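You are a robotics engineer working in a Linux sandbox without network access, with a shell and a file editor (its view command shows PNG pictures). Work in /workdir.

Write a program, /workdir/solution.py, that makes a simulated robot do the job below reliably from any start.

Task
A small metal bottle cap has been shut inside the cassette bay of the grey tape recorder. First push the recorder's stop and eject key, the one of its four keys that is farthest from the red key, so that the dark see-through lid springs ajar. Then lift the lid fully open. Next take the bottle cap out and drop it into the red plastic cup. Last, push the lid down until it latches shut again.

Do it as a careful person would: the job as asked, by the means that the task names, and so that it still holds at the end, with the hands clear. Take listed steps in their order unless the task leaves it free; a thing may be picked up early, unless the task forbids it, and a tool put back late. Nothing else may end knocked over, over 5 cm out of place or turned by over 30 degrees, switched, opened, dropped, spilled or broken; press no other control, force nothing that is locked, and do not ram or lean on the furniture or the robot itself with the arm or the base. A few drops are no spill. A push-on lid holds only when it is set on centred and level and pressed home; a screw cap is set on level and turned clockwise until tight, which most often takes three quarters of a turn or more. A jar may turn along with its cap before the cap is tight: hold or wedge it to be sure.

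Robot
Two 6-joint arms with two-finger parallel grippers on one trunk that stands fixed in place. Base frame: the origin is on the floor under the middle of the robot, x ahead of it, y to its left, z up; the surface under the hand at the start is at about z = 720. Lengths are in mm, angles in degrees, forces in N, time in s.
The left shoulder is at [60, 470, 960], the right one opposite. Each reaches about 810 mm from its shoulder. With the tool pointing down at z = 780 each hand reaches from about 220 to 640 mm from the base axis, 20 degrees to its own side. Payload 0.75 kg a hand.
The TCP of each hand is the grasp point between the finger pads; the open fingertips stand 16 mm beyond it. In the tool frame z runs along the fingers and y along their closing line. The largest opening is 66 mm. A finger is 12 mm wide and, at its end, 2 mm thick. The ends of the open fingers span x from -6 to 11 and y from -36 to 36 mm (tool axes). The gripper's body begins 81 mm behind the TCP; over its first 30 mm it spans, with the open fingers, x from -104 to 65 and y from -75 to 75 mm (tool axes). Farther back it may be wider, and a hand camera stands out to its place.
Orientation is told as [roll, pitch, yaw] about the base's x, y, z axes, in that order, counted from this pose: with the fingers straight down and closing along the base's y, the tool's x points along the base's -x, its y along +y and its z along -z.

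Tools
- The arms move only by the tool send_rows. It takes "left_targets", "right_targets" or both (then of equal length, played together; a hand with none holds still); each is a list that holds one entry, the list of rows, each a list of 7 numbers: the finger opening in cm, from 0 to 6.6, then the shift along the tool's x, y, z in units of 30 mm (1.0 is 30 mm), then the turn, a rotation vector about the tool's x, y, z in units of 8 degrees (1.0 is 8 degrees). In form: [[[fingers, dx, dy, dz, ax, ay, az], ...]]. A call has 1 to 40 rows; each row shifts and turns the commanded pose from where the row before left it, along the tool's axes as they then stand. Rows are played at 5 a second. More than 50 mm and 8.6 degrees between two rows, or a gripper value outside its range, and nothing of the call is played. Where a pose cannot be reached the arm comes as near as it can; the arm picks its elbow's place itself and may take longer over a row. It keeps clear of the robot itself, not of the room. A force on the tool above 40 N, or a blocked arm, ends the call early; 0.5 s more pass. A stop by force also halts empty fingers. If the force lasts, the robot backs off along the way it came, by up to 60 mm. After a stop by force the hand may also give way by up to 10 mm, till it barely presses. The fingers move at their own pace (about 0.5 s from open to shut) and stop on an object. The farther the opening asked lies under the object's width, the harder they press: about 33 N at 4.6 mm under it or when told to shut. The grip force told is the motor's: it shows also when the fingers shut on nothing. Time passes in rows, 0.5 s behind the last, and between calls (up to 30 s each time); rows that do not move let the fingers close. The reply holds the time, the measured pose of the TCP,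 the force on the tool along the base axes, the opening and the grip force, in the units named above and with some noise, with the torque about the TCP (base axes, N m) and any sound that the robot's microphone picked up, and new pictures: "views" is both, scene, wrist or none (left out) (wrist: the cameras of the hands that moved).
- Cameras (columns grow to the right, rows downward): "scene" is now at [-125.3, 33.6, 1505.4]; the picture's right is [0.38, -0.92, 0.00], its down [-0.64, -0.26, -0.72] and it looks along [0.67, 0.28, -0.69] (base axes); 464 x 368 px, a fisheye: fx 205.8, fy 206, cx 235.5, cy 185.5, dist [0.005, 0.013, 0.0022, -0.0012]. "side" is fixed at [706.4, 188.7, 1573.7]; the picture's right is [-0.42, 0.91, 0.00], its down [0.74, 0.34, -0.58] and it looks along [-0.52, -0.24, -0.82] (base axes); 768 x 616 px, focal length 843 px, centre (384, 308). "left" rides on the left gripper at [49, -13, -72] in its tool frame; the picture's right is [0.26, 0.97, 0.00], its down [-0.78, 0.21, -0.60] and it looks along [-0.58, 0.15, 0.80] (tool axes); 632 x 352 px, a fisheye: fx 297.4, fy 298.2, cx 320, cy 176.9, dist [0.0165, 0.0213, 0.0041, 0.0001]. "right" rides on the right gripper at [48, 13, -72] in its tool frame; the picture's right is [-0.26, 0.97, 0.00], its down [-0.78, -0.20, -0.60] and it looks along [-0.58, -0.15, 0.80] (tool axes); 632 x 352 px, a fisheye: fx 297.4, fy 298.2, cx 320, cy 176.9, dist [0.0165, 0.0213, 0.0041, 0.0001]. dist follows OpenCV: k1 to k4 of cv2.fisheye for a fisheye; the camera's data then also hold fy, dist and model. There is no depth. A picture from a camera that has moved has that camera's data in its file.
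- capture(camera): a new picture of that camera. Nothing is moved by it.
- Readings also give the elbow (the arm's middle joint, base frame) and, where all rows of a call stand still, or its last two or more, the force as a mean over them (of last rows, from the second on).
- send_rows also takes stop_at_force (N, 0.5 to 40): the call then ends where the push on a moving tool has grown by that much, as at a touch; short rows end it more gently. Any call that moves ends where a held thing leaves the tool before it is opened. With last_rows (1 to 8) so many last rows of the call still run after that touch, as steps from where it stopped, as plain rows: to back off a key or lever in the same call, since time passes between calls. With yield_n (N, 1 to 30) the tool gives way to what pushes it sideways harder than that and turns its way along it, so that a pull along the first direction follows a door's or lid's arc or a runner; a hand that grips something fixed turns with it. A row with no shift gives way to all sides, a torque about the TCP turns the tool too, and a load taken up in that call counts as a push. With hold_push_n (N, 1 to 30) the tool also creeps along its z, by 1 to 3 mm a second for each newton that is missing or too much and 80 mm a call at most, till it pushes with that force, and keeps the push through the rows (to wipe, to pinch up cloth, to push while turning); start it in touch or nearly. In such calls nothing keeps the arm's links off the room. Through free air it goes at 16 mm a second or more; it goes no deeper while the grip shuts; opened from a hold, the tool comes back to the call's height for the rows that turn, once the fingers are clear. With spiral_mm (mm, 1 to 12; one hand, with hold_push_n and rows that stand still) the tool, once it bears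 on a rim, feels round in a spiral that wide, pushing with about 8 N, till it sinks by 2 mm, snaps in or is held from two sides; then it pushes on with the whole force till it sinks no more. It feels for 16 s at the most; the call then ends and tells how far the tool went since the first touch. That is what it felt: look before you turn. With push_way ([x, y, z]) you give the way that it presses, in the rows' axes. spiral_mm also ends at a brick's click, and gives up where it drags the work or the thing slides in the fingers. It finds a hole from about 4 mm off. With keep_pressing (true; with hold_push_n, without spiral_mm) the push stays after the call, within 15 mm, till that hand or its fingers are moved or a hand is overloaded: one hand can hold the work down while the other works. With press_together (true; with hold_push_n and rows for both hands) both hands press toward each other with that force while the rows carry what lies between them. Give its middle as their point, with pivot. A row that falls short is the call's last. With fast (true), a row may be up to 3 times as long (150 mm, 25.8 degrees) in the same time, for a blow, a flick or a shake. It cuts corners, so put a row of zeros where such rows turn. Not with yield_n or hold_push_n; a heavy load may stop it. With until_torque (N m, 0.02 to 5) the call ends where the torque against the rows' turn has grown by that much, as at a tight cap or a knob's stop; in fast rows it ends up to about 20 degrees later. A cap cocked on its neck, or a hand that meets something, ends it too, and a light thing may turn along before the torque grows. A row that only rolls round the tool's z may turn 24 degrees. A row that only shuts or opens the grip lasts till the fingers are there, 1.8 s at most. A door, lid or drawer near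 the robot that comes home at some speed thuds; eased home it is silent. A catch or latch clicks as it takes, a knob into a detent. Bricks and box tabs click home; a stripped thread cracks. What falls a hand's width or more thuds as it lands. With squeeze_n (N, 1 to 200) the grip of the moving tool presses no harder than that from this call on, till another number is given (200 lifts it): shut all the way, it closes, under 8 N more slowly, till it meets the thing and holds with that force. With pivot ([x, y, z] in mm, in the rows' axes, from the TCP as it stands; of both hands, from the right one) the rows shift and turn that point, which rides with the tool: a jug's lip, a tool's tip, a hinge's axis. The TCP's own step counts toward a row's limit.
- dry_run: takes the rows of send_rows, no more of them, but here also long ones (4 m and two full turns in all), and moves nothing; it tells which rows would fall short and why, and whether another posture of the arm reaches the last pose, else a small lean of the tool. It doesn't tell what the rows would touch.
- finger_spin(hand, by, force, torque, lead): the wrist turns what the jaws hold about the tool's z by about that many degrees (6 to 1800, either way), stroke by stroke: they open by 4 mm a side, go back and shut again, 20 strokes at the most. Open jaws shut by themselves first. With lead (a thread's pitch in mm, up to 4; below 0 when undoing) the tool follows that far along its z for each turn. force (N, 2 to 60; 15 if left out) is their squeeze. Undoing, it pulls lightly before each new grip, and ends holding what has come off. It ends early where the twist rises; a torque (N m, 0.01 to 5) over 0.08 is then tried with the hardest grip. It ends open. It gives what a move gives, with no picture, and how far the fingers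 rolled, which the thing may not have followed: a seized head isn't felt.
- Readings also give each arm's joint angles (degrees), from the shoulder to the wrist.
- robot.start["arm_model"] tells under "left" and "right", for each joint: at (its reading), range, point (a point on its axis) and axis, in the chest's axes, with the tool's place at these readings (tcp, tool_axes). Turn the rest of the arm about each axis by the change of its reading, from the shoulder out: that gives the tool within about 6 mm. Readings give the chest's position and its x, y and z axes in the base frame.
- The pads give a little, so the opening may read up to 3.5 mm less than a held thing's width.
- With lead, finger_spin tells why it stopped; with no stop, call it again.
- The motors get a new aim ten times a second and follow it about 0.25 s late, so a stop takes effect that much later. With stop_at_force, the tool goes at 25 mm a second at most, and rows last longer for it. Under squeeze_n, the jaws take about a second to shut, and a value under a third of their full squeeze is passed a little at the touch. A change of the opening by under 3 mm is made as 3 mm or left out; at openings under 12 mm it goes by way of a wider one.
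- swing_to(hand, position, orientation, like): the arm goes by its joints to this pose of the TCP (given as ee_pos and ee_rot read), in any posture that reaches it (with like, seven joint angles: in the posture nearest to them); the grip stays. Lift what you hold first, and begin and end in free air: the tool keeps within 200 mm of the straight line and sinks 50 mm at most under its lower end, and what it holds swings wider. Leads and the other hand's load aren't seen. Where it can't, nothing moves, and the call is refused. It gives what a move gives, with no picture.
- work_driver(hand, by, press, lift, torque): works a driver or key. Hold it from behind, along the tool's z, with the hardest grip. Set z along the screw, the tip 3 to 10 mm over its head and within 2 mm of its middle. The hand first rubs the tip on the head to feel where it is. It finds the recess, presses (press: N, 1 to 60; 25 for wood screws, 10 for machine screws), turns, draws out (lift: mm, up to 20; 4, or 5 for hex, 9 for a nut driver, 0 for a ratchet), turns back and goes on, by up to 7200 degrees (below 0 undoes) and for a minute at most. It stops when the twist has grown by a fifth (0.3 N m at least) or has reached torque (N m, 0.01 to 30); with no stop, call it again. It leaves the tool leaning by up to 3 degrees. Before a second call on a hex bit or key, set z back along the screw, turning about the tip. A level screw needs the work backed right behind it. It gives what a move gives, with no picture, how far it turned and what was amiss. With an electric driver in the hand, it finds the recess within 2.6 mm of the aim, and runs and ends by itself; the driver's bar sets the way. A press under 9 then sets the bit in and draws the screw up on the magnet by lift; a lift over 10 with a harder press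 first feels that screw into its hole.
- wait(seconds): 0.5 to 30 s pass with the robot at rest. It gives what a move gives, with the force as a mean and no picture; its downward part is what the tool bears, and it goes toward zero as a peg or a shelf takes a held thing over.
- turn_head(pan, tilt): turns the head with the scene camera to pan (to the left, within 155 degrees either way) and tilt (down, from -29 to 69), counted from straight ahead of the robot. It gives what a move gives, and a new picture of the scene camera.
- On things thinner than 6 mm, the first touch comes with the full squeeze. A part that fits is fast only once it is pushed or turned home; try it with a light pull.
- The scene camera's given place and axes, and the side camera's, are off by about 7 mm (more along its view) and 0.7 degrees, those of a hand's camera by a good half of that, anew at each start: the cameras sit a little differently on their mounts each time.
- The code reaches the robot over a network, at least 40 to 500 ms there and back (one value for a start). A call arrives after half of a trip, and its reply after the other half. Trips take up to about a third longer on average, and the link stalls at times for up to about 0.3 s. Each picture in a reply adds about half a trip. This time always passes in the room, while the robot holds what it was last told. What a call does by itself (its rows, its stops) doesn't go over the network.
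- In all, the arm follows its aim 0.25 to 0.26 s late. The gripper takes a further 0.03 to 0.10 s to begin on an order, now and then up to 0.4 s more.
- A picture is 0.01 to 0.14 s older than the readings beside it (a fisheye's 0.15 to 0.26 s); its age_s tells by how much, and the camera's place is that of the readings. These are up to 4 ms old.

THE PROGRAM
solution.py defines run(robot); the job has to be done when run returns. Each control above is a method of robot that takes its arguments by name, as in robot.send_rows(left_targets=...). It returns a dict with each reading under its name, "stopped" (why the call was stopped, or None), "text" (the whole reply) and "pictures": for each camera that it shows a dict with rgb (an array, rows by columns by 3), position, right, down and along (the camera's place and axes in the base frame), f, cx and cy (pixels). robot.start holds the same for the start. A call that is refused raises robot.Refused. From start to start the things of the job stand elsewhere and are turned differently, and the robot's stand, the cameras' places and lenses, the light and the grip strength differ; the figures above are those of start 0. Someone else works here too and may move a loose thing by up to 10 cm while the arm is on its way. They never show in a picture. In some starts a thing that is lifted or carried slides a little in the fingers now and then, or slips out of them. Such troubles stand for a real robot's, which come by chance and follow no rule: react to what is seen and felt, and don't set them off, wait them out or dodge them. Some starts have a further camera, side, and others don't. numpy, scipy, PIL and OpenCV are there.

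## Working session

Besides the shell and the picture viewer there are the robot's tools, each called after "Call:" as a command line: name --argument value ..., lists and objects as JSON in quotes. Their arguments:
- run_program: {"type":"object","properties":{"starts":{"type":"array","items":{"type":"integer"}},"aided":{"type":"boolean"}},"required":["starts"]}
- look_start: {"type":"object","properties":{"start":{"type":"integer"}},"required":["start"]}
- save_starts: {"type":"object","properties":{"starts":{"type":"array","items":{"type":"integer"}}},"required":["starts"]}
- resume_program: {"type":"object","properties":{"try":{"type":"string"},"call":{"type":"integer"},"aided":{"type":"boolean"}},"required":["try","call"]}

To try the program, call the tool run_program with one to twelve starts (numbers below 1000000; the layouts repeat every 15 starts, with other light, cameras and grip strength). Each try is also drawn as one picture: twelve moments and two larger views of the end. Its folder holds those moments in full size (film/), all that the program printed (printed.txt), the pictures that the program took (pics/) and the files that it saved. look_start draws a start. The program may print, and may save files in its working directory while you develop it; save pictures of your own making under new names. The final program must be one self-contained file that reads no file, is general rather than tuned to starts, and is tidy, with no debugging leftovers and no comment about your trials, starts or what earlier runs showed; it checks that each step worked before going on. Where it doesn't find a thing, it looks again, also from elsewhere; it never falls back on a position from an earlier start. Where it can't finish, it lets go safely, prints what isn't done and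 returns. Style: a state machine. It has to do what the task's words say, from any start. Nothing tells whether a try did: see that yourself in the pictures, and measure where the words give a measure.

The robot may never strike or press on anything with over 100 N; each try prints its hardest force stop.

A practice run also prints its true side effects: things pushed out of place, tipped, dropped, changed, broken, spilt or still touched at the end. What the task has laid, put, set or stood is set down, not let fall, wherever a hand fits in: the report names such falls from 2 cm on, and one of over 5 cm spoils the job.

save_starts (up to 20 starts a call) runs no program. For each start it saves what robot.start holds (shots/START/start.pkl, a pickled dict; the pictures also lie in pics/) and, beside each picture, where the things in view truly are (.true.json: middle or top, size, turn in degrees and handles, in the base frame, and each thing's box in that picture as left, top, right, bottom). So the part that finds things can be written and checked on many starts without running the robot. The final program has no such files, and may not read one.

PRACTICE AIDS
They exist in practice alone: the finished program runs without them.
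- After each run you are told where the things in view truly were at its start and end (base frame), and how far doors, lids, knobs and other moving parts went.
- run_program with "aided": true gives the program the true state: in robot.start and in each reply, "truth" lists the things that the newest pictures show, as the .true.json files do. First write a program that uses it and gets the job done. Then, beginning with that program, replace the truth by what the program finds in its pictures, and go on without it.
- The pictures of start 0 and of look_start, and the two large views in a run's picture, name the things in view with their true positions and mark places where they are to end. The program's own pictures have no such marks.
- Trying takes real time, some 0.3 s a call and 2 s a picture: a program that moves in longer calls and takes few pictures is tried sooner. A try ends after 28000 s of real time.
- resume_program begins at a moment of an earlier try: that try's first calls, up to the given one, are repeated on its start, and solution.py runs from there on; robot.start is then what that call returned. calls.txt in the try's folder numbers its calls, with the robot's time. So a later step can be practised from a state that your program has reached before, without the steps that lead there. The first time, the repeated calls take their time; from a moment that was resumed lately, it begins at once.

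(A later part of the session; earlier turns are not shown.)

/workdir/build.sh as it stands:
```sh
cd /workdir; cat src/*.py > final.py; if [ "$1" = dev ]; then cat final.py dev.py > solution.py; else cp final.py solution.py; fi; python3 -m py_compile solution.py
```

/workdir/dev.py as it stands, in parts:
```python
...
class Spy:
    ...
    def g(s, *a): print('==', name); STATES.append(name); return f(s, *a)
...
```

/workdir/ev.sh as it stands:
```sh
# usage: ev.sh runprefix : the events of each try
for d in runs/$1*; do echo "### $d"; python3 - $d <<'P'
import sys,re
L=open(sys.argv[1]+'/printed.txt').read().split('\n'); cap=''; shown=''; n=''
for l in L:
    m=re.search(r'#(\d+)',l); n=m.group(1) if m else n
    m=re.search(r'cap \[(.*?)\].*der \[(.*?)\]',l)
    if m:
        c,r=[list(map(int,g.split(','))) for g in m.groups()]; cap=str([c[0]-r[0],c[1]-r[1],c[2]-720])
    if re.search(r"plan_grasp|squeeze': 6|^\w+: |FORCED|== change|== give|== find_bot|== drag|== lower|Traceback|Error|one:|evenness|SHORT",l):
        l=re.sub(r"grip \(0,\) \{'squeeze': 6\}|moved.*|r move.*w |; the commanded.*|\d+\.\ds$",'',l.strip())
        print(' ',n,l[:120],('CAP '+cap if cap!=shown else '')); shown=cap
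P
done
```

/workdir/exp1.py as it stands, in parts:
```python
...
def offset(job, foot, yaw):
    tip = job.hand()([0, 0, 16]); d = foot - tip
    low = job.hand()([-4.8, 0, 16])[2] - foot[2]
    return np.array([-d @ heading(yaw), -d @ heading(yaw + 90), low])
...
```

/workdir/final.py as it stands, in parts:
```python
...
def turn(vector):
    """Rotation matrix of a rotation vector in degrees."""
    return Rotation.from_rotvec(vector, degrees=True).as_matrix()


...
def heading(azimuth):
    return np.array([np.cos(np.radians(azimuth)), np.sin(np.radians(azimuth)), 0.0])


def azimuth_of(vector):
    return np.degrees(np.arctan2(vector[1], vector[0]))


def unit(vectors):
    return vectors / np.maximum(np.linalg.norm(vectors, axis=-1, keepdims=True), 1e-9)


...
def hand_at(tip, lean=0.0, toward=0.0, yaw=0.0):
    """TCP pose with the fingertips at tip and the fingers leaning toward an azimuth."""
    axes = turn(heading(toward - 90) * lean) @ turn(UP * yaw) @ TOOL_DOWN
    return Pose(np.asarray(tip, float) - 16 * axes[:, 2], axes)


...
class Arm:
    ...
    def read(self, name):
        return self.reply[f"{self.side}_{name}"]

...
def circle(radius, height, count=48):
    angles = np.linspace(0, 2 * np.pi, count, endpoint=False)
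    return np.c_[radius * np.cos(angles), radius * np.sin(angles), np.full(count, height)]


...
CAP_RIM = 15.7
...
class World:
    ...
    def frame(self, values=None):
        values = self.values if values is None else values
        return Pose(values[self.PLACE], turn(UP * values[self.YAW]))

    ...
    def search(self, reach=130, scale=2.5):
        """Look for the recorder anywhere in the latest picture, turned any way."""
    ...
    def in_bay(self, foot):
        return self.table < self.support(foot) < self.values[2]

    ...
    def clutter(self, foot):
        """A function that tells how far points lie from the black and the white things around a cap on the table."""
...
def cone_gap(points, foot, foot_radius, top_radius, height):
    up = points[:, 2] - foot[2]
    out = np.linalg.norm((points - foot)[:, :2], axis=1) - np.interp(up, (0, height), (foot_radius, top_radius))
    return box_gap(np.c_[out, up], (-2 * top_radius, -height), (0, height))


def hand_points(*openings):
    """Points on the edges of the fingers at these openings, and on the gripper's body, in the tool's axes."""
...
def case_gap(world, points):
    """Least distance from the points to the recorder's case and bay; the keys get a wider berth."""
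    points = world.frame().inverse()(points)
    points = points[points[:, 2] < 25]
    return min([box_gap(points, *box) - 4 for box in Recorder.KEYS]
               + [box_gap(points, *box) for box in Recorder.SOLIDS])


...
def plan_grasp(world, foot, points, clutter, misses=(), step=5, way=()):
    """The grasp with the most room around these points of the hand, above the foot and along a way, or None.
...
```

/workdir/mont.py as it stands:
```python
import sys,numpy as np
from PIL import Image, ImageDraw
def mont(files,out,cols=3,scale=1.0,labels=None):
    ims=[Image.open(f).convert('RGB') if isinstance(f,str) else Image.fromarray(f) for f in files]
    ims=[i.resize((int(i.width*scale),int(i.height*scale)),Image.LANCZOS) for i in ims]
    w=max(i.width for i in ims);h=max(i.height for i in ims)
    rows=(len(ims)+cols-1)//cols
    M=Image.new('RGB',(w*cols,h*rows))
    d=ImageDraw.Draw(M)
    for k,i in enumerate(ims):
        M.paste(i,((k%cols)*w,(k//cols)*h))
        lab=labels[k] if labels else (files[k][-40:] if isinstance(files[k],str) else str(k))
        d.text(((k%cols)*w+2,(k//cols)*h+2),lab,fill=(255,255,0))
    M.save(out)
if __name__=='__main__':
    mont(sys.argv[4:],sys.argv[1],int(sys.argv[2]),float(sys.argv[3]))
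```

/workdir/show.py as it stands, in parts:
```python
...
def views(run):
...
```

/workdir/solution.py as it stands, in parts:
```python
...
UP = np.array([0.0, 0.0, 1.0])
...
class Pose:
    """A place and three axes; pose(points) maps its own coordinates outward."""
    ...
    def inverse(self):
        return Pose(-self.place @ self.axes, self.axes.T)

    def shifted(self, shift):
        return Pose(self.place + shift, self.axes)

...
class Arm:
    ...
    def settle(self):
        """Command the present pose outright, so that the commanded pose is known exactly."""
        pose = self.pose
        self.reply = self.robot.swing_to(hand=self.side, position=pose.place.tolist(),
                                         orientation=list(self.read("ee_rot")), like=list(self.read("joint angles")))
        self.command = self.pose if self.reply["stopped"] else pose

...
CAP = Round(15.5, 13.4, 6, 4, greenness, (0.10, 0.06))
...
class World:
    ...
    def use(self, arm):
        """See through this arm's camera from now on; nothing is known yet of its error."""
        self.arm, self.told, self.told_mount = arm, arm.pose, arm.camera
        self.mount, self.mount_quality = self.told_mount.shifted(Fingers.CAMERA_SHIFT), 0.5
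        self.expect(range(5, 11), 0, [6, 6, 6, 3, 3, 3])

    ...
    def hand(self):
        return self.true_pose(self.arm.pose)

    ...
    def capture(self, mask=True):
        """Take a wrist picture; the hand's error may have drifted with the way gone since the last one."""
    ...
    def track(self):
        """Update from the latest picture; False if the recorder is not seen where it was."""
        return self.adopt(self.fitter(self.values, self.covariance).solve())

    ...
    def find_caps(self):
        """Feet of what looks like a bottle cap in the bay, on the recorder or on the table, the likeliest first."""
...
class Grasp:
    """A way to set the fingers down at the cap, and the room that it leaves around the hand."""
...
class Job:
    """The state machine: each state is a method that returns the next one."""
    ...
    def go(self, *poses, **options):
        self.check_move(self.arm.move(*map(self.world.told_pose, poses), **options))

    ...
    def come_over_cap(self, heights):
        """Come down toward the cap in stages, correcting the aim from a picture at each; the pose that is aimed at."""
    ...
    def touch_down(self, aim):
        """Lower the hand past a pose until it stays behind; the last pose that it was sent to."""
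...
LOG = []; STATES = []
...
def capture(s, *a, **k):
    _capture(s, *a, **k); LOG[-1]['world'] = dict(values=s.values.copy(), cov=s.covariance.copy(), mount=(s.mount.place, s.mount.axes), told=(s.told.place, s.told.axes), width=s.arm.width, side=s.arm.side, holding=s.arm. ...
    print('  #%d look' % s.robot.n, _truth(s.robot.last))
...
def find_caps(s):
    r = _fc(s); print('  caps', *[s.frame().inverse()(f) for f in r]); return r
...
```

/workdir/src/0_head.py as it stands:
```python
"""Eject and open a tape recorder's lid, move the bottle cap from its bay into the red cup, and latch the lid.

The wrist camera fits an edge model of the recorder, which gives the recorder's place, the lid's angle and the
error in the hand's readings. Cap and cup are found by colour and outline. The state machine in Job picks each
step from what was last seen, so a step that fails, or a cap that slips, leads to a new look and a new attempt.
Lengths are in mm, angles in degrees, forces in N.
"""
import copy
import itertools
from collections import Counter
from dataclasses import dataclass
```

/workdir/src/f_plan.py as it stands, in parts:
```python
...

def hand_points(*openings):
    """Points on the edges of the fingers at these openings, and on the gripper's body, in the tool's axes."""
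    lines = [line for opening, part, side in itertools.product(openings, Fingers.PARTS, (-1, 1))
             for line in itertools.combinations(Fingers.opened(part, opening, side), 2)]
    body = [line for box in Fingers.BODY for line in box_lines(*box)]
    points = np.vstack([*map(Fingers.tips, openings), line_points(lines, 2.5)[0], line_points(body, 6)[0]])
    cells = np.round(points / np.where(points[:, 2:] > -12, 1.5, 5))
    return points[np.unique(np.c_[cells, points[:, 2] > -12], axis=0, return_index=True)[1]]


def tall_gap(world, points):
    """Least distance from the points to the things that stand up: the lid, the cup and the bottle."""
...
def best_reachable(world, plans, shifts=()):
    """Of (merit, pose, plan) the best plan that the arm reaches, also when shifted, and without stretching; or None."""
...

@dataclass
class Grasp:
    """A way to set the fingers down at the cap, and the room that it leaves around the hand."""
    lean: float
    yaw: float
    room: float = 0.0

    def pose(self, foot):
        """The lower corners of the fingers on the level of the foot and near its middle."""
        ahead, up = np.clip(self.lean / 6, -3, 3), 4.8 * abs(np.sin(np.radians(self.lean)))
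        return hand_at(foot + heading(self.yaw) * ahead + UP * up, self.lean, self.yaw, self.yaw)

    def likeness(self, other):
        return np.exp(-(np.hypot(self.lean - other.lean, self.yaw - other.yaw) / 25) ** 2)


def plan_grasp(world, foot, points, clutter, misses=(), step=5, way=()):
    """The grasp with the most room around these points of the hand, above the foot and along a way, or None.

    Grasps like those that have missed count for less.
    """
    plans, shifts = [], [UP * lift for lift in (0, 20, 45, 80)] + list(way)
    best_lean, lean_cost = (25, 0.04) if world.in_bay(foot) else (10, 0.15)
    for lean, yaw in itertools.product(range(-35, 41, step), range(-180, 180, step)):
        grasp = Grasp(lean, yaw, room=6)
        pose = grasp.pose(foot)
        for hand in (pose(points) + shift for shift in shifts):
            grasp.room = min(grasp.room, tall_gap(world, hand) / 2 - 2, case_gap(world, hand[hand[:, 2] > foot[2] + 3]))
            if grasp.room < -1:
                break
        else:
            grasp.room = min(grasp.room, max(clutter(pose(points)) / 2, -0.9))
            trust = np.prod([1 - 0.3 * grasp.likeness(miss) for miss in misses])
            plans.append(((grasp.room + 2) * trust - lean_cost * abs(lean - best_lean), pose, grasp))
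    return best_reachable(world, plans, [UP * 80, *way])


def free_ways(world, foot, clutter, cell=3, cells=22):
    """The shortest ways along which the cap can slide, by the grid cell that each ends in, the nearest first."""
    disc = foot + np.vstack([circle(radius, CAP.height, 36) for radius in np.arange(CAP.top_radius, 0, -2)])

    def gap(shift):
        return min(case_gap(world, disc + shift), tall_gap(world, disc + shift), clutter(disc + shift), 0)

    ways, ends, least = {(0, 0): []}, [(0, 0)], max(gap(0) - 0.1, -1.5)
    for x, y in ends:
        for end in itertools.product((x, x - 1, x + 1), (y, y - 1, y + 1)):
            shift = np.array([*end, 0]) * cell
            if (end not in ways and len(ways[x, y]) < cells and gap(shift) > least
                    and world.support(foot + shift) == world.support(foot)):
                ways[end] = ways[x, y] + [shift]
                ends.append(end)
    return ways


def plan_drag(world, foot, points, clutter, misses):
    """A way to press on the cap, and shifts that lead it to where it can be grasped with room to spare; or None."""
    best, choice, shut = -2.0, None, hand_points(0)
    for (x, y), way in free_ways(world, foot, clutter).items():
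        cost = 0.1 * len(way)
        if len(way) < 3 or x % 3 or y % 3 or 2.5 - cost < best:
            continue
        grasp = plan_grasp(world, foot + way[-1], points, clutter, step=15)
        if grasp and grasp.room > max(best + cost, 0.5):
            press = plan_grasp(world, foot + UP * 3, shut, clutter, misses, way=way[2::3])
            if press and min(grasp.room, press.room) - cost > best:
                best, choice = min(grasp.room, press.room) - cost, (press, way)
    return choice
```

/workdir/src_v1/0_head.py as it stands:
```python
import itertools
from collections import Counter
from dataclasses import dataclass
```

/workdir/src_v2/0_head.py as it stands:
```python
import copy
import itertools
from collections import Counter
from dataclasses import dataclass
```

```bash
cd /workdir && for r in 021_start8 022_start13 024_start14 027_start105 027_start107 027_start109; do sh ev.sh $r | grep -E "###|drag|CAP" | cut -c1-150; done
```

```text
### runs/021_start8
  47 plan_grasp r [ 17.4  -0.3 -18. ] lid 100 (25, 135, 1.0)  CAP [18, 0, 37]
  79 == change_hands CAP [-66, 161, 3]
  114 plan_grasp l [-76.7 170.7 -52. ] lid 99 (10, 135, -0.9)  CAP [-76, 171, 3]
  126 plan_grasp drag (Grasp(lean=40, yaw=-150, room=np.float64(1.361019064957702)), 6, array([18,  0,  0]))  
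  126 == drag_cap 
  134 drag_cap: out of reach 
  163 plan_grasp drag (Grasp(lean=20, yaw=175, room=np.float64(3.4507200011315966)), 6, array([18, 18,  0]))  
  163 == drag_cap 
  180 cup evenness 0.59 [324.5 104.4 719.4] CAP [-59, 184, 3]
  217 plan_grasp l [-65.5 188.7 -52. ] lid 99 (20, 170, 4.3)  CAP [-64, 190, 3]
  242 cup evenness 0.36 [327.6 103.4 719.4] CAP [-104, 237, 16]
### runs/022_start13
  39 plan_grasp r [ 17.5  -0.  -18. ] lid 101 (35, 125, 1.2)  CAP [18, 0, 37]
  65 plan_grasp r [ -1.6  39.2 -18. ] lid 101 None  CAP [0, 36, 37]
  65 plan_grasp drag (Grasp(lean=10, yaw=170, room=np.float64(0.7214507225137936)), 6, array([18,  0,  0]))  
  65 == drag_cap 
  75 drag_cap: out of reach 
  84 plan_grasp r [ -0.1  39.7 -18. ] lid 101 None  CAP [2, 38, 37]
  84 plan_grasp drag (Grasp(lean=10, yaw=170, room=np.float64(0.7055980830330668)), 6, array([  0, -18,   0]))  
  84 == drag_cap 
  98 plan_grasp r [ -0.8  33.1 -18. ] lid 100 (10, 175, -0.8)  CAP [3, 35, 37]
  112 #112  w 29.3 F 5.3  CAP [3, 34, 37]
  130 cup evenness 0.84 [391.6 114.4 719.8] CAP [-28, 159, 10]
### runs/024_start14
  40 open_lid: the recorder is not where it was CAP [18, 0, 37]
  94 == find_bottle CAP [-58, 156, 3]
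  121 plan_grasp drag (Grasp(lean=10, yaw=105, room=np.float64(1.8237541477683719)), 3, array([9, 9, 0]))  
  121 == drag_cap 
  137 plan_grasp r [-46.7 165.  -52. ] lid 100 (15, 85, -0.6)  CAP [-48, 165, 3]
  168 plan_grasp r [-66.8 164.9 -52. ] lid 100 (10, 85, -0.9)  CAP [-66, 165, 3]
  189 plan_grasp drag (Grasp(lean=15, yaw=100, room=np.float64(3.212666570954423)), 6, array([18, 18,  0]))  
  189 == drag_cap 
  206 plan_grasp r [-48.8 183.4 -52. ] lid 100 (20, 105, 2.4)  CAP [-49, 183, 3]
  234 plan_grasp r [-52.1 181.  -52. ] lid 101 (25, 110, 2.3)  CAP [-52, 181, 3]
  259 cup evenness -0.09 [359.4  48.1 718.5] CAP [-140, 238, 7]
### runs/027_start105
  39 plan_grasp r [ 17.6  -0.7 -18. ] lid 101 (30, 130, 1.3)  CAP [18, 0, 37]
  66 plan_grasp r [ 28.4   5.5 -18. ] lid 101 (10, 165, 3.0)  CAP [28, 6, 37]
  95 == change_hands CAP [22, 137, 6]
  134 #134  w 28.3 F 6.7  CAP [18, 138, 3]
  143 plan_grasp l [ 21.7 140.1 -52. ] lid 100 (15, -80, 2.9)  CAP [20, 141, 3]
  166 plan_grasp l [ 20.2 145.1 -52. ] lid 100 (10, -70, 3.4)  CAP [19, 145, 3]
  195 plan_grasp l [ 15.7 148.3 -52. ] lid 100 (10, -65, 2.8)  CAP [15, 148, 3]
  217 plan_grasp l [ 14.7 143.2 -52. ] lid 100 (10, -35, -0.9)  CAP [14, 143, 3]
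  217 plan_grasp drag (Grasp(lean=10, yaw=-40, room=np.float64(2.520412630357278)), 9, array([-27, -18,   0]))  
  217 == drag_cap 
  233 == change_hands CAP [-10, 129, 3]
  273 cup evenness -0.17 [313.7 106.9 720.7] CAP [-132, 234, 7]
### runs/027_start107
  39 plan_grasp r [ 18.1   0.2 -18. ] lid 100 (25, 135, 1.1)  CAP [18, 0, 37]
  70 plan_grasp r [-11.  102.9 -52. ] lid 99 None  CAP [-12, 103, 3]
  102 plan_grasp drag (Grasp(lean=10, yaw=-10, room=np.float64(2.1716052623508153)), 6, array([-9, 18,  0]))  
  102 == drag_cap 
  118 plan_grasp r [-19.7 118.9 -52. ] lid 16 (0, -60, 5.2)  CAP [-20, 120, 3]
  148 == change_hands CAP [-33, 159, 10]
  186 cup evenness -0.21 [358.7  98.3 717.8] CAP [-81, 239, 7]
### runs/027_start109
  39 plan_grasp r [ 18.3   0.5 -18. ] lid 99 (25, 140, 1.0)  CAP [18, 0, 37]
  66 plan_grasp r [ 12.5  45.1 -18. ] lid 100 (35, 130, -0.7)  CAP [13, 45, 37]
  85 plan_grasp r [ 12.5  46.5 -18. ] lid 100 None  CAP [13, 46, 37]
  85 plan_grasp drag (Grasp(lean=15, yaw=160, room=6), 3, array([ 0, -9,  0]))  
  85 == drag_cap 
  100 plan_grasp r [ 13.4  45.4 -18. ] lid 100 (-35, -55, -0.8)  CAP [14, 45, 37]
  119 plan_grasp drag (Grasp(lean=30, yaw=140, room=np.float64(4.370506059173076)), 3, array([ 0, -9,  0]))  
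  119 == drag_cap 
  133 == change_hands CAP [14, 43, 37]
  141 plan_grasp drag None  
  151 plan_grasp drag (Grasp(lean=35, yaw=135, room=np.float64(5.514885344883908)), 9, array([ 18, -27,   0]))  
  151 == drag_cap 
  165 plan_grasp r [ 17.7  31.3 -18. ] lid 100 (30, 135, 3.1)  CAP [18, 39, 37]
  194 == change_hands CAP [4, 203, 3]
  226 plan_grasp l [  6.3 203.7 -52. ] lid 101 (5, 120, 3.1)  CAP [6, 205, 3]
  253 plan_grasp l [  8.2 212.1 -52. ] lid 101 (0, 145, 0.4)  CAP [4, 209, 3]
  276 plan_grasp l [ -9.2 219.1 -52. ] lid 101 (10, 150, 2.7)  CAP [-8, 221, 3]
  300 cup evenness -0.10 [379.4 125.5 718.7] CAP [-57, 256, 7]
```

```bash
cd /workdir && python3 - <<'P'
import glob,re
for f in sorted(glob.glob('runs/*/printed.txt')):
    L=open(f).read().split('\n')
    for i,l in enumerate(L):
        if re.search('left the fingers|slipped|has left',l) and not any('FORCED' in x for x in L[max(0,i-2):i]):
            mv=[x for x in L[max(0,i-6):i] if 'move' in x][-1:]
            nxt=''
            for x in L[i:]:
                m=re.search(r'cap \[(.*?)\].*der \[(.*?)\]',x)
                if m:
                    c,r=[list(map(int,g.split(','))) for g in m.groups()]; nxt=str([c[0]-r[0],c[1]-r[1],c[2]-720]); break
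            print(f[5:-12],l.strip()[:40],'|',mv and mv[0].strip()[:80],'->',nxt)
P
ls runs | wc -l
```

```text
015_start11 drop_cap: Retry('the cap has left the fi | #54 t124 r move [373.9  64.1 906.3] err [ 46.1 -72.2 -14.1] w 0.2 thud stopped i -> [-23, 105, 3]
015_start11 take_cap: Retry('the cap has left the fi | #88 t209 r move [415.7 -81.1 755.6] err [-2.6 -2.8  1.6] w 3.1 -> [-26, 103, 3]
015_start11 take_cap: Retry('the cap has left the fi | #122 t290 r move [413.5 -83.8 755.5] err [ 0.7 -1.9 -0.2] w 9.8 -> [-28, 101, 3]
015_start11 take_cap: Retry('the cap has left the fi | #156 t370 r move [407.  -76.4 894. ] err [-1.3  0.7 -0.2] w 0.0 -> [-28, 101, 3]
015_start11 take_cap: Retry('the cap has left the fi | #191 t456 r move [413.5 -86.  901.8] err [ 1.5 -1.1 -1.5] w 0.0 -> [-28, 101, 3]
015_start11 take_cap: Retry('the cap has left the fi | #225 t529 r move [406.8 -76.6 894.5] err [-2.8 -1.9 -0.2] w 0.0 -> [-28, 101, 3]
015_start11 take_cap: Retry('the cap has left the fi | #275 t659 r move [406.7 -76.3 894.2] err [-1.3 -2.5  0.3] w 0.0 -> 
015_start3 find_cup: Retry('the cap has left the fi | #63 t145 r move [ 352.4  -93.9 1102.1] err [-0.8  0.4 -2.1] w 4.6 thud stopped i -> [8, 279, 5]
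018_start11 drop_cap: the cap has left the fingers | #54 t120 r move [381.5  67.6 907.9] err [  76.2 -196.7  -23.3] w 0.0 thud stoppe -> [-4, 23, 40]
018_start3 take_cap: the cap has left the fingers | #52 t114 r move [ 508.7 -132.6  792.5] err [ 1.  -0.1  1.1] w 11.8  stopped in r -> [18, 3, 37]
020_start11 take_cap: the cap has left the fingers | #59 t129 r move [ 459.3 -180.3  855.1] err [-0.1 -0.9  3.6] w 3.0  stopped in ro -> [17, -2, 37]
021_start9 take_cap: the cap has left the fingers | #96 t250 l move [394.3  61.2 753.6] err [-0.8  1.6 -0.4] w 0.0  stopped in row 4 -> [-48, 183, 3]
023_start6 take_cap: the cap has left the fingers | #202 t512 l move [488.3  33.5 757.1] err [-1.7  0.  -1.1] w 8.2  stopped in row  -> [5, 155, 6]
025_start20 take_cap: the cap has left the fingers | [] -> 
025_start30 take_cap: the cap has left the fingers | [] -> 
026_start22 drop_cap: the cap has left the fingers | #62 t162 r move [292.6  48.  868.9] err [-1.1 -1.5  0.4] w 18.0 thud stopped in  -> [-74, 259, 7]
026_start27 drop_cap: the cap has left the fingers | #69 t159 r move [410.   74.2 903.3] err [ 27.4 -37.6  15.1] w 15.5  stopped in r -> [13, 299, 5]
027_start105 take_cap: the cap has left the fingers | #135 t322 l move [459.5   4.9 758.4] err [-0.3 -2.2  4.1] w 0.0  stopped in row  -> [20, 141, 3]
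027_start105 take_cap: the cap has left the fingers | #187 t451 l move [458.1  12.  815.5] err [  1.9   0.2 -27.3] w 9.7  stopped in r -> [15, 148, 3]
027_start106 take_cap: the cap has left the fingers | #56 t124 r move [ 509.2 -180.2  797.5] err [-0.  -1.6  0.2] w 11.0  stopped in r -> [16, 3, 37]
027_start109 take_cap: the cap has left the fingers | #218 t624 l move [441.7  77.  755.6] err [-0.5 -0.2 -0.3] w 0.0  stopped in row  -> [6, 205, 3]
027_start109 take_cap: the cap has left the fingers | #243 t682 l move [443.6  78.8 755.2] err [ 1.   0.1 -1.8] w 9.0  stopped in row  -> [4, 209, 3]
027_start110 take_cap: the cap has left the fingers | #164 t358 r move [ 512.7 -137.7  791.3] err [ 0.7 -0.1  1.8] w 13.3 -> [10, -1, 37]
027_start110 take_cap: the cap has left the fingers | #247 t547 r move [ 486.6 -140.1  795.4] err [2.  0.3 3.2] w 11.9  stopped in row -> [0, -5, 37]
027_start110 take_cap: the cap has left the fingers | #275 t611 r move [ 487.1 -143.4  795.2] err [ 2.6 -1.  -5.9] w 0.0  stopped in r -> [-1, -11, 37]
027_start110 find_cup: the cap has left the fingers | #445 t1017 r move [ 419.    42.6 1085.5] err [-68.5  54.  -90.4] w 0.0 thud stop -> [-127, 270, 7]
028_start114 take_cap: the cap has left the fingers | #81 t183 r move [ 460.1 -132.   858.4] err [-0.2 -0.2  3.5] w 2.0  stopped in ro -> [29, -6, 37]
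95
```

```bash
cd /workdir && cat lib.py | head -30; cat > t53.py <<'P'
from show import *
import time
run=sys.argv[1]; n=int(sys.argv[2])
for e,W in views(run):
    if e['n']==n: break
print(W.values, W.arm.side)
pts=hand_points(42,30); F=W.frame(); none=lambda p: np.inf
for y in (47,42,36,30,20,0,-20,-30,-36,-42,-47):
    row=''
    for x in (0,6,12,18,24,30,36):
        foot=F([x,y,-18]); disc=foot+np.vstack([circle(r,6,36) for r in np.arange(15,0,-2)])
        if case_gap(W,disc)<-0.5: row+='      .       '; continue
        g=plan_grasp(W,foot,pts,none,step=5)
        row+=('%4.1f(%3d,%4d)'%(g.room,g.lean,g.yaw) if g else '     none     ')
    print('%4d'%y,row,flush=True)
P
time python3 t53.py 028_start113 110
```

```text
import glob,pickle
exec(''.join(open(f).read() for f in sorted(glob.glob('/workdir/src/*.py'))))
from cam import start
from xarm import rot_of
from mont import mont
np.set_printoptions(suppress=True,linewidth=200,precision=2)
def overlay(pc,pix,k=2,mask=True,gamma=.7):
    im=(255*(pc.rgb/255)**gamma).astype(np.uint8)
    if mask: im[pc.hidden]=im[pc.hidden]*.6+np.array([0,0,60])
    im=cv2.resize(im,None,fx=k,fy=k,interpolation=cv2.INTER_CUBIC)
    for u in pix: cv2.circle(im,tuple(np.round((u+.5)*k-.5).astype(int)),1,(255,255,0),-1)
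    return im
[ 443.23 -125.55  772.66    2.74  100.97    2.72    1.     -1.2    -3.51   -1.84    6.73] right
  47       .             .            none          none          none           .             .       
  42       .        0.2( 35, 140) 0.3( 30, 135)-0.1( 35, 130)     none          none           .       
  36  0.6( 25, 165) 2.2( 35, 150)      .             .       -0.9( 35, 140)-0.7(  5, 175)     none     
  30  1.9( 25, 170)      .             .             .             .        3.3( 10,-175) 1.4(  5,-160)
  20       .             .             .             .             .             .        4.6( 10, 175)
   0  3.5( 20,-175)-0.3( 35, 135) 2.6( 30, 140) 0.9( 25, 135) 0.5( 25, 130) 4.8(-10,   5) 6.0( 15,-180)
 -20       .             .             .             .             .             .        4.6( 10,-170)
 -30  2.0( 25,-165)      .             .             .             .        3.3( 10,-180) 2.5( 10, 170)
 -36  0.6( 25,-160) 0.7( 20,-150)      .             .        1.0( 20, 125)-0.4( 15,-170)     none     
 -42       .            none     -0.1(-25,  50)-1.0(-20,  50)-1.0( 25, 110)     none           .       
 -47       .             .            none          none          none           .             .       
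real	2m7.748s
user	2m7.541s
sys	0m0.257s
```

```bash
cd /workdir && cat > t54.py <<'P'
from show import *
import time
run=sys.argv[1]; n=int(sys.argv[2])
for e,W in views(run):
    if e['n']==n: break
shut=hand_points(0); F=W.frame()
for x,y in eval(sys.argv[3]):
    foot=F([x,y,-18]); row=''
    for az in range(0,360,15):
        d=F.axes@heading(az)
        disc=foot+d*8+np.vstack([circle(r,6,36) for r in np.arange(13.4,0,-2)])
        if case_gap(W,disc)<-0.5 or d[1]*np.sign(y)>0.3: continue
        best=None
        for b in (19,22):
            g=plan_grasp(W,foot-d*b,shut,lambda p: 2*cone_gap(p,foot,CAP_RIM,CAP_RIM,6),step=10,way=[d*9,d*18])
            if g and (not best or g.room>best[0].room): best=g,b
        if best: row+=' %d:%.1f(%d,%d,b%d)'%(az,best[0].room,best[0].lean,best[0].yaw,best[1])
    print((x,y),row,flush=True)
P
time python3 t54.py 028_start113 110 "[(13,-47),(18,-47),(24,-47),(6,-42),(30,-42),(36,-36)]" > /tmp/a.txt & cd /workdir; python3 t54.py 028_start113 110 "[(13,47),(18,47),(24,47),(30,42),(36,36),(24,40)]"; wait; cat /tmp/a.txt
```

```text
(13, 47)  0:-0.7(25,160,b22) 195:1.0(35,130,b22) 210:0.3(35,130,b19)
(18, 47)  0:0.6(15,-180,b22) 165:0.2(25,130,b22) 180:0.3(25,130,b22) 195:-0.1(35,130,b19) 210:-0.3(-25,-50,b19) 330:-0.6(35,140,b22) 345:-0.9(35,140,b19)
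(24, 47)  165:-0.7(5,170,b22) 180:-0.5(25,130,b19) 330:-0.4(35,140,b22) 345:0.1(25,150,b22)
(30, 42)  300:-0.9(35,130,b19) 315:-0.3(35,130,b22) 330:0.1(25,140,b22)
(36, 36)  270:-0.9(25,120,b19) 285:-0.3(35,120,b22)
(24, 40)  0:0.0(15,160,b22) 165:-0.7(5,170,b22) 180:-0.5(25,130,b19) 195:-0.0(25,130,b19) 285:-0.9(35,130,b19) 300:-0.9(25,140,b19) 315:0.2(25,150,b22) 330:0.8(15,160,b22) 345:0.8(15,160,b22)
(13, -47)  0:-0.4(25,-170,b22) 150:-0.5(15,-160,b19) 165:0.6(-15,40,b22) 345:0.2(25,-180,b22)
(18, -47)  0:0.4(25,-180,b22) 15:-0.9(15,160,b19) 30:-0.9(25,-170,b19) 150:-0.9(5,-180,b19) 165:-0.6(-15,40,b22) 180:-0.5(15,-160,b22) 345:0.9(15,170,b22)
(24, -47)  30:-0.9(15,-170,b19) 180:-0.9(15,-170,b19)
(6, -42)  135:1.1(25,-160,b19) 150:1.2(15,-160,b22)
(30, -42)  15:0.9(15,-160,b22) 30:0.5(15,-160,b22) 45:-0.9(15,-180,b19)
(36, -36)  75:-0.0(15,-180,b19) 90:-0.9(-15,70,b19)
real	1m22.521s
user	1m21.037s
sys	0m0.241s
```

```bash
cd /workdir && wc -l exp1.py exp2.py; cat exp2.py | head -50; python3 - <<'P'
import pickle
L=pickle.load(open('runs/028_start113/log.pkl','rb'))
for e in L:
    if 118<=e['n']<=123:
        r=e['r']; print(e['n'],e['call'],r.get('right_ee_pos'),r.get('right_contact_force'),list(r.keys())[:4] if e['n']==119 else '')
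print([k for k in L[119]['r']])
print([t for t in L[119]['r']['truth'] if 'cap' in t['name']])
P
```

```text
  51 exp1.py
  71 exp2.py
 122 total

# ---- experiment: repeated grasps
def tr(name):
    for e in reversed(LOG):
        for t in e['r'].get('truth') or []:
            if t['name'] == name: return t
def captruth():
    c, r = tr('bottle cap'), tr('tape recorder')
    return np.array(c['centre']) - r['centre'] - [0, 0, 26], c.get('tilt')
def gp(foot, lean, yaw, fwd):
    return hand_at(foot + heading(yaw) * fwd * np.sign(lean) + UP * 4.8 * abs(np.sin(np.radians(lean))), lean, yaw, yaw)
def take_cap(self):
    world, arm = self.world, self.arm
    self.check_move = lambda d: None
    trials = list(TRIALS); np.random.default_rng(int(arm.robot.start['right_ee_pos'][0] * 10)).shuffle(trials); n = 0; last = None
    while trials and n < 26:
        n += 1
        floor = lambda: world.values[2] + Recorder.BAY_FLOOR
        f = [(x, s) for s in (CAP, UPTURNED_CAP) for x in world.find_round(s, floor(), 2)] if last else [(self.cap, self.cap_side)]
        if not f:
            arm.opening = 66; self.rise(170); self.look_into_bay(); f = world.find_caps(); last = None
            if not f: print('XX no cap', captruth()); return
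        foot, side = f[0]; loc = world.frame().inverse()(foot); foot[2] = floor()
        away = np.abs(loc[:2] - [18, 0]).max() > 2.6
        if away: lean, yaw = plan_grasp(world, foot, 42, [])[1]; fwd, sq = 1, 6; lean = lean or 1
        else: lean, yaw, fwd, sq = trials.pop()
        G = lambda h: gp(foot, lean, yaw, fwd).shifted(UP * h - heading(arm.toward(foot)))
        arm.opening = 42
        if last != (lean, yaw):
            self.rise(170); self.travel(G(135)); self.go(G(45), hold=2); world.capture(); world.track()
            f = world.find_round(side, floor(), 2, near=foot); foot = f[0] if f else foot; foot[2] = floor()
        last = (lean, yaw)
        for h in (26, 13, 6):
            self.go(G(h), step=np.clip(h / 4, 3, 20), hold=2, free=h > 10)
            world.capture(); world.track(); f = world.find_round(side, floor(), 1.5, near=foot); foot = f[0] if f else foot; foot[2] = floor()
        for depth in (1.5, 4, 6.5):
            self.go(G(-depth), step=3, free=False, hold=2)
            if self.hand().place[2] - G(-depth).place[2] > 2: break
        def rel():
            world.capture(); c = self.hand()([[4.8 * np.sign(lean), s * arm.width / 2, 16] for s in (-1, 1)]); lv = c[:, 2].min()
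            a = world.find_round(side, lv, 0.3, near=foot); b = world.find_round(side, lv, 20, near=foot); F = heading(yaw) * np.sign(lean)
            o = 'low %.1f roll %.1f' % (lv - floor(), c[0, 2] - c[1, 2])
            if a: o += ' inside %.1f lat %.1f' % ((a[0] - c.mean(0)) @ F, (a[0] - c.mean(0)) @ heading(yaw + 90))
            if b: o += ' | size dz %.1f inside %.1f' % (b[0][2] - lv, (b[0] - c.mean(0)) @ F)
            return o
        o = rel(); before = captruth()[0]
        arm.grip(0, squeeze=sq)
        if sq < 6: arm.grip(0, squeeze=6)
        w = arm.width; world.capture(); d = captruth()[0] - before; tilt = captruth()[1]
        g = G(0)
118 send_rows [447.9, -176.7, 784.6] [5.0, 2.2, 4.8] 
119 capture None None ['stopped', 'text', 'taken', 'truth']
120 send_rows [447.3, -175.9, 779.7] [0.1, -1.7, 9.1] 
121 send_rows [448.4, -174.9, 779.5] [-17.9, -11.8, 10.6] 
122 send_rows [462.7, -156.6, 774.0] [-19.7, -12.1, 4.0] 
123 send_rows [460.9, -157.1, 831.9] [-3.2, -3.2, -7.7] 
['stopped', 'text', 'taken', 'truth', 'pictures']
[{'name': 'bottle cap', 'centre': [452.0, -177.0, 757.0], 'size': [31.0, 31.0, 6.0], 'yaw': -99.0, 'tilt': 180, 'foot_top_z': [754.0, 760.0]}]
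```

```bash
cd /workdir && cat > mkres.py <<'P'
# usage: mkres.py run n : text that restores the job's state at look n of that run (resume after a send_rows call)
import pickle,sys,numpy as np
L=pickle.load(open(f'runs/{sys.argv[1]}/log.pkl','rb')); n=int(sys.argv[2]); e=[e for e in L if e['n']==n][0]; w=e['world']
st=L[0]['r']; keep={k:v for k,v in st.items() if k not in('pictures','truth')}
keep['pictures']={k:{kk:(np.zeros((8,8,3),np.uint8) if kk=='rgb' else vv) for kk,vv in v.items()} for k,v in st['pictures'].items()}
w=dict(w,values=e['fit']['values'] if 'fit' in e else w['values'])
print('SAVED=pickle.loads(%r)'%pickle.dumps((keep,w)))
print('''
def restore(robot):
    start,w=SAVED; now=robot.start; robot.start=start; job=Job(robot)
    if w['side']=='right': job.arm,job.idle=job.idle,job.arm; job.world.use(job.arm)
    W,arm=job.world,job.arm; arm.reply=now; arm.settle()
    W.values,W.covariance,W.mount,W.told,W.cup,W.bottle,W.mount_quality=w['values'],w['cov'],Pose(*w['mount']),Pose(*w['told']),w['cup'],w['bottle'],0.9
    job.lid_opened=True; return job
def tr(name):
    for e in reversed(LOG):
        for t in e['r'].get('truth') or []:
            if t['name'] == name: return t
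def captruth():
    c, r = tr('bottle cap'), tr('tape recorder')
    return np.array(c['centre']) - r['centre'] - [0, 0, 26], c.get('tilt')
''')
P
cat > exp4.py <<'P'
def _run(robot):
    job=restore(robot); W,arm=job.world,job.arm; W.capture(); W.track(); job.cap=W.find_caps()[0]
    job.grasp=Grasp(15,-180); arm.opening=0
    aim=job.come_over_cap((45,26,13)).shifted(UP*CAP.height); pressed=job.touch_down(aim); F=W.frame()
    for k in range(0,8):
        job.go(pressed.shifted(np.array([3*k,2*k,0])),step=1.5,free=False,hold=2); W.capture()
        print('XX',k,F.inverse()(W.hand()([0,0,16])),captruth(),arm.read('contact_force'))
P
sh build.sh dev; python3 mkres.py 028_start113 110 >> solution.py; cat exp4.py >> solution.py; python3 -m py_compile solution.py; sed -n 107,112p runs/028_start113/calls.txt
```

```text
107 276.5 s capture
108 288.5 s send_rows
109 290.1 s send_rows
110 290.4 s capture
111 314.8 s send_rows
112 318.6 s send_rows
```

Call:
resume_program --try "028_start113" --call 109 --aided true

```text
start 113: the program ran to its end; ended at 345 s after 29 calls; force stops 0; side effects: crown cap is still touched; picture: runs/029_start113/film.png
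truly, at the start (base frame, mm): tape stop and eject button middle [532.0, -79.0, 777.0], slid to -0.0 (shut 0.0, open 4.0); cassette lid middle [466.0, -130.0, 775.0], turned to -0.0 degrees (shut 0.0, open 100.0); plastic cup middle [331.0, 91.0, 770.0], turned -102.0 degrees; lid middle [320.0, 220.0, 930.0], turned 90.0 degrees; water bottle middle [320.0, 220.0, 826.0], turned 90.0 degrees; recorder plug middle [310.0, -10.0, 754.0], turned 90.0 degrees; recorder cord middle [426.0, 2.0, 733.0]; tape recorder middle [440.0, -130.0, 746.0], turned 90.0 degrees; tape rewind button middle [532.0, -113.0, 777.0], slid to -0.0 (shut 0.0, open 4.0); tape play button middle [532.0, -147.0, 777.0], slid to -0.0 (shut 0.0, open 4.0); headphones middle [466.0, -385.0, 758.0], turned -90.0 degrees; tape record button middle [532.0, -181.0, 777.0], slid to -0.0 (shut 0.0, open 4.0); record cleaning mat middle [600.0, 135.0, 721.0], turned 90.0 degrees; flight case plug middle [310.0, -500.0, 754.0], turned 90.0 degrees
truly, at the end (base frame, mm): tape stop and eject button middle [531.0, -79.0, 777.0], slid to -0.0 (shut 0.0, open 4.0); cassette lid middle [410.0, -130.0, 820.0], turned to 100.0 degrees (shut 0.0, open 100.0); bottle cap middle [456.0, -175.0, 762.0], turned -96.0 degrees; plastic cup middle [331.0, 91.0, 770.0], turned -102.0 degrees; tape recorder middle [439.0, -130.0, 746.0], turned 90.0 degrees; tape record button middle [531.0, -181.0, 777.0], slid to -0.0 (shut 0.0, open 4.0); tape play button middle [531.0, -147.0, 777.0], slid to -0.0 (shut 0.0, open 4.0); tape rewind button middle [531.0, -113.0, 777.0], slid to -0.0 (shut 0.0, open 4.0); recorder cord middle [425.0, 2.0, 733.0]; lid middle [320.0, 220.0, 930.0], turned 90.0 degrees; cassette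 middle [665.0, -250.0, 725.0], turned 107.0 degrees; recorder plug middle [310.0, -10.0, 754.0], turned 90.0 degrees; headphones middle [466.0, -385.0, 758.0], turned -90.0 degrees; cassette middle [690.0, -110.0, 725.0], turned 81.0 degrees; sponge middle [680.0, -400.0, 736.0]; water bottle middle [320.0, 220.0, 826.0], turned 90.0 degrees
truly, parts that move: tape stop and eject button slides from 0 (shut) to 4 (open) mm: -0 at the start, -0 to 4 on the way, -0 at the end; cassette lid turns from 0 (shut) to 100 (open) degrees: -0 at the start, -0 to 100 on the way, 100 at the end; tape rewind button slides from 0 (shut) to 4 (open) mm: -0 at the start, -0 to -0 on the way, -0 at the end; tape play button slides from 0 (shut) to 4 (open) mm: -0 at the start, -0 to -0 on the way, -0 at the end; tape record button slides from 0 (shut) to 4 (open) mm: -0 at the start, -0 to -0 on the way, -0 at the end
```

```bash
cd /workdir && grep -E "XX|move" runs/029_start113/printed.txt | cut -c1-150; python3 - <<'P'
from lib import *
from PIL import Image
fs=sorted(glob.glob('runs/029_start113/pics/*right.png'))[-8:]
mont([cv2.resize(np.array(Image.open(f).convert('RGB'))[30:170,220:400],None,fx=1.8,fy=1.8,interpolation=cv2.INTER_CUBIC) for f in fs],'v/a.png',4,labels=[f[-13:-10] for f in fs])
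P
```

```text
  #4 t308 r move [ 459.6 -183.1  890.8] err [-1.  -0.1 -0.9] w 0.0   
  #5 t309 r move [ 459.6 -183.1  851.5] err [0.9 1.3 0.5] w 0.0   
  #6 t311 r move [ 459.6 -183.1  816.5] err [ 0.5 -0.3  0.7] w 0.0   
  #8 t315 r move [ 448.4 -175.9  798. ] err [-0.  -0.7 -1.6] w 0.0   
  #10 t319 r move [ 448.1 -175.4  785.2] err [-0.3  0.2  0.8] w 0.0   
  #12 t322 r move [ 448.1 -175.2  777.3] err [0.3 0.  2.4] w 0.0   
  #13 t324 r move [ 448.1 -175.2  774.8] err [0.5 0.3 4.8] w 0.0   
  #14 t326 r move [ 448.1 -175.2  774.8] err [1.4 0.8 4.8] w 0.0   
XX 0 [ 10.4 -46.7 -10.1] (array([ 13., -47., -15.]), 180) [-7.6, -4.7, 9.5]
  #16 t328 r move [ 451.1 -173.2  774.8] err [0.4 0.5 5. ] w 0.0   
XX 1 [ 12.4 -45.1  -9.9] (array([ 14., -47., -15.]), 180) [-18.1, -11.8, 9.1]
  #18 t331 r move [ 454.1 -171.2  774.8] err [-0.   0.5  4.9] w 0.0   
XX 2 [ 15.1 -43.1 -10. ] (array([ 14., -46., -15.]), 180) [-19.1, -12.8, 9.7]
  #20 t334 r move [ 457.1 -169.2  774.8] err [-0.3  0.6  5. ] w 0.0   
XX 3 [ 17.8 -41.1  -9.9] (array([ 14., -46., -15.]), 179) [-17.0, -13.3, 9.5]
  #22 t336 r move [ 460.1 -167.2  774.8] err [1.2 1.6 4.8] w 0.0   
XX 4 [ 22.4 -38.1 -10.1] (array([ 16., -45., -11.]), 162) [-17.7, -10.6, 7.7]
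  #24 t339 r move [ 463.1 -165.2  774.8] err [1.5 0.9 4.2] w 0.0   
XX 5 [ 25.7 -36.9 -10.7] (array([ 16., -45., -11.]), 161) [-18.4, -11.4, 5.8]
  #26 t342 r move [ 466.1 -163.2  774.8] err [ 0.6 -0.2  3.6] w 0.0   
XX 6 [ 27.8 -36.1 -11.3] (array([ 17., -45., -11.]), 161) [-18.0, -11.0, 5.6]
  #28 t344 r move [ 469.1 -161.2  774.8] err [ 0.6 -0.3  2.4] w 0.0   
XX 7 [ 30.8 -34.3 -12.5] (array([ 17., -45., -10.]), 157) [-20.6, -11.0, 4.0]
```

View /workdir/v/a.png

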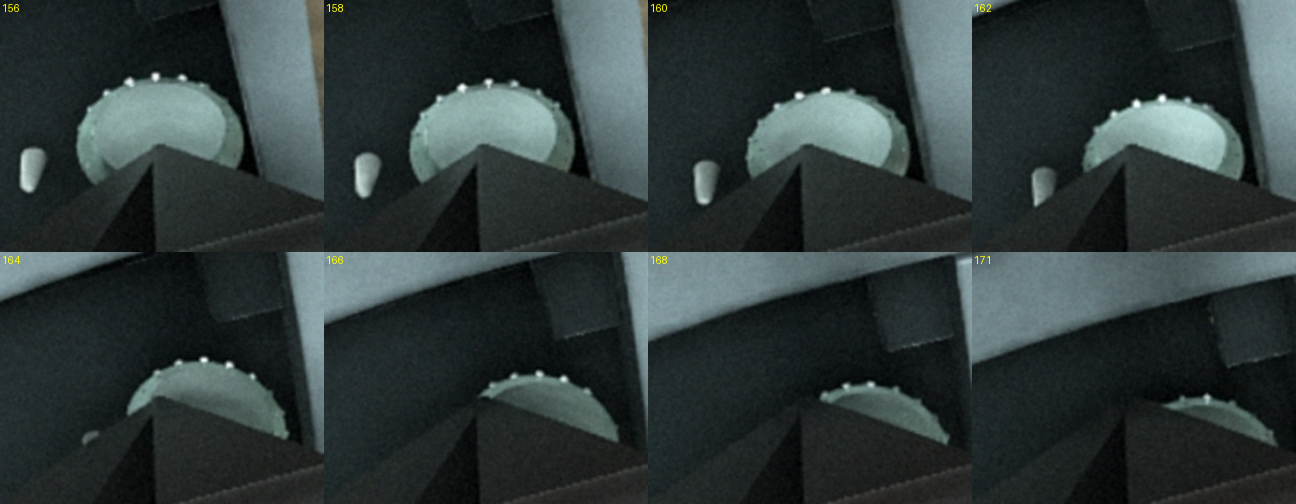

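```bash
cd /workdir && cp -r src src_v3 && python3 - <<'P'
import re
p='src/f_plan.py'; s=open(p).read()
a=s.index('@dataclass\nclass Grasp'); b=s.index('def free_ways'); c=s.index('def plan_drag')
new1='''@dataclass
class Grasp:
    """A way to set the fingers down at the cap, and the room that it leaves around the hand.

    The offset leads from the cap's foot to where the hand is aimed: between the fingers, or at the finger on one side.
    """
    opening: float
    offset: tuple = (0, 0, 0)
    side: int = 0
    lean: float = 0.0
    yaw: float = 0.0
    room: float = 6.0

    def pose(self, foot):
        """The lower corners of the fingers on the level of the aim and near it."""
        ahead, up = np.clip(self.lean / 6, -3, 3), 4.8 * abs(np.sin(np.radians(self.lean)))
        shift = turn(UP * self.yaw) @ [ahead, self.side * self.opening / 2, up]
        return hand_at(foot + self.offset + shift, self.lean, self.yaw, self.yaw)

    def likeness(self, other):
        return np.exp(-(np.hypot(self.lean - other.lean, self.yaw - other.yaw) / 25) ** 2)


def plan_grasp(world, foot, kind, clutter, misses=(), step=5, way=()):
    """The grasp of this kind with the most room around the hand, above the foot and along a way, or None.

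    Grasps like those that have missed count for less.
    """
    points = hand_points(kind.opening) if way else hand_points(kind.opening, 2 * CAP_RIM)
    plans, shifts = [], [UP * lift for lift in (0, 20, 45, 80)] + list(way)
    best_lean, lean_cost = (25, 0.04) if world.in_bay(foot) else (10, 0.15)
    for lean, yaw in itertools.product(range(-35, 41, step), range(-180, 180, step)):
        grasp = replace(kind, lean=lean, yaw=yaw)
        pose = grasp.pose(foot)
        for hand in (pose(points) + shift for shift in shifts):
            grasp.room = min(grasp.room, tall_gap(world, hand) / 2 - 2, case_gap(world, hand[hand[:, 2] > foot[2] + 3]))
            if grasp.room < -1:
                break
        else:
            grasp.room = min(grasp.room, max(clutter(pose(points)) / 2, -0.9))
            trust = np.prod([1 - 0.3 * grasp.likeness(miss) for miss in misses])
            plans.append(((grasp.room + 2) * trust - lean_cost * abs(lean - best_lean), pose, grasp))
    return best_reachable(world, plans, [UP * 80, *way])


'''
new2='''def slides(world, foot, way, clutter, misses):
    """Ways to slide the cap, as a grasp and the hand's shifts: pressed from above, or in the bay pushed by a finger."""
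    def beside_cap(points):
        return 2 * cone_gap(points, foot, CAP_RIM, CAP_RIM, CAP.height)

    if not world.in_bay(foot):
        yield plan_grasp(world, foot, Grasp(0, UP * CAP.height), clutter, misses, way=way[2::3]), way
        return
    for veer, distance, side in itertools.product((-15, 0, 15), (22, 26), (-1, 1)):
        behind = -heading(azimuth_of(way[-1]) + veer) * distance
        if case_gap(world, foot + behind + UP * [[6]]) > 2:
            shifts = list(np.linspace(0, way[-1] - behind - unit(way[-1]) * 19, 4)[1:])
            yield plan_grasp(world, foot, Grasp(50, behind, side), beside_cap, misses, 10, shifts), shifts


def plan_slide(world, foot, kind, clutter, misses):
    """The best way to slide the cap to where a grasp of this kind has room to spare; or None."""
    best, choice = -2.0, None
    for (x, y), way in free_ways(world, foot, clutter).items():
        cost = 0.1 * len(way)
        if len(way) < 3 or x % 3 or y % 3 or 2.5 - cost < best:
            continue
        grasp = plan_grasp(world, foot + way[-1], kind, clutter, step=15)
        if grasp and grasp.room > max(best + cost, 0.5):
            for touch, shifts in slides(world, foot, way, clutter, misses):
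                if touch and min(grasp.room, touch.room) - cost > best:
                    best, choice = min(grasp.room, touch.room) - cost, (touch, shifts)
    return choice
'''
s=s[:a]+new1+s[b:c]+new2
s=s.replace('def hand_points(*openings):','@lru_cache\ndef hand_points(*openings):')
open(p,'w').write(s)
p='src/0_head.py'; s=open(p).read()
s=s.replace('from dataclasses import dataclass\n','from dataclasses import dataclass, replace\nfrom functools import lru_cache\n'); open(p,'w').write(s)
P
cat > t54.py <<'P'
from show import *
import time
run=sys.argv[1]; n=int(sys.argv[2])
for e,W in views(run):
    if e['n']==n: break
F=W.frame()
for x,y in eval(sys.argv[3]):
    foot=F([x,y,-18]); t=time.time()
    r=plan_slide(W,foot,Grasp(42),lambda p: np.inf,[])
    print((x,y),r and 'off %s side %d lean %d yaw %d room %.1f shift %s'%(np.round(r[0].offset@F.axes)[:2],r[0].side,r[0].lean,r[0].yaw,r[0].room,np.round(r[1][-1]@F.axes)[:2]),'%.0fs'%(time.time()-t),flush=True)
P
python3 t54.py 028_start113 110 "[(13,-47),(18,-47),(24,-47),(6,-42),(30,-42),(36,-36)]" > /tmp/a.txt & cd /workdir; python3 t54.py 028_start113 110 "[(13,47),(18,47),(24,47),(30,42),(36,36),(24,40)]"; wait; cat /tmp/a.txt; python3 --version
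```

```text
(13, 47) None 16s
(18, 47) None 14s
(24, 47) None 7s
(30, 42) off [-14.  17.] side -1 lean 5 yaw -150 room 0.8 shift [ 14. -18.] 10s
(36, 36) off [-5. 21.] side -1 lean -15 yaw -180 room 0.8 shift [  5. -12.] 26s
(24, 40) off [-19.  12.] side 1 lean 15 yaw -180 room 1.9 shift [14. -7.] 11s
(13, -47) None 11s
(18, -47) off [-17. -14.] side -1 lean -25 yaw -10 room -0.7 shift [25. 25.] 13s
(24, -47) None 8s
(6, -42) off [ 14. -17.] side 1 lean 25 yaw -170 room 2.9 shift [-14.  18.] 3s
(30, -42) None 8s
(36, -36) off [ -8. -25.] side 1 lean 15 yaw -180 room 2.4 shift [ 8. 24.] 10s
Python 3.13.15
```

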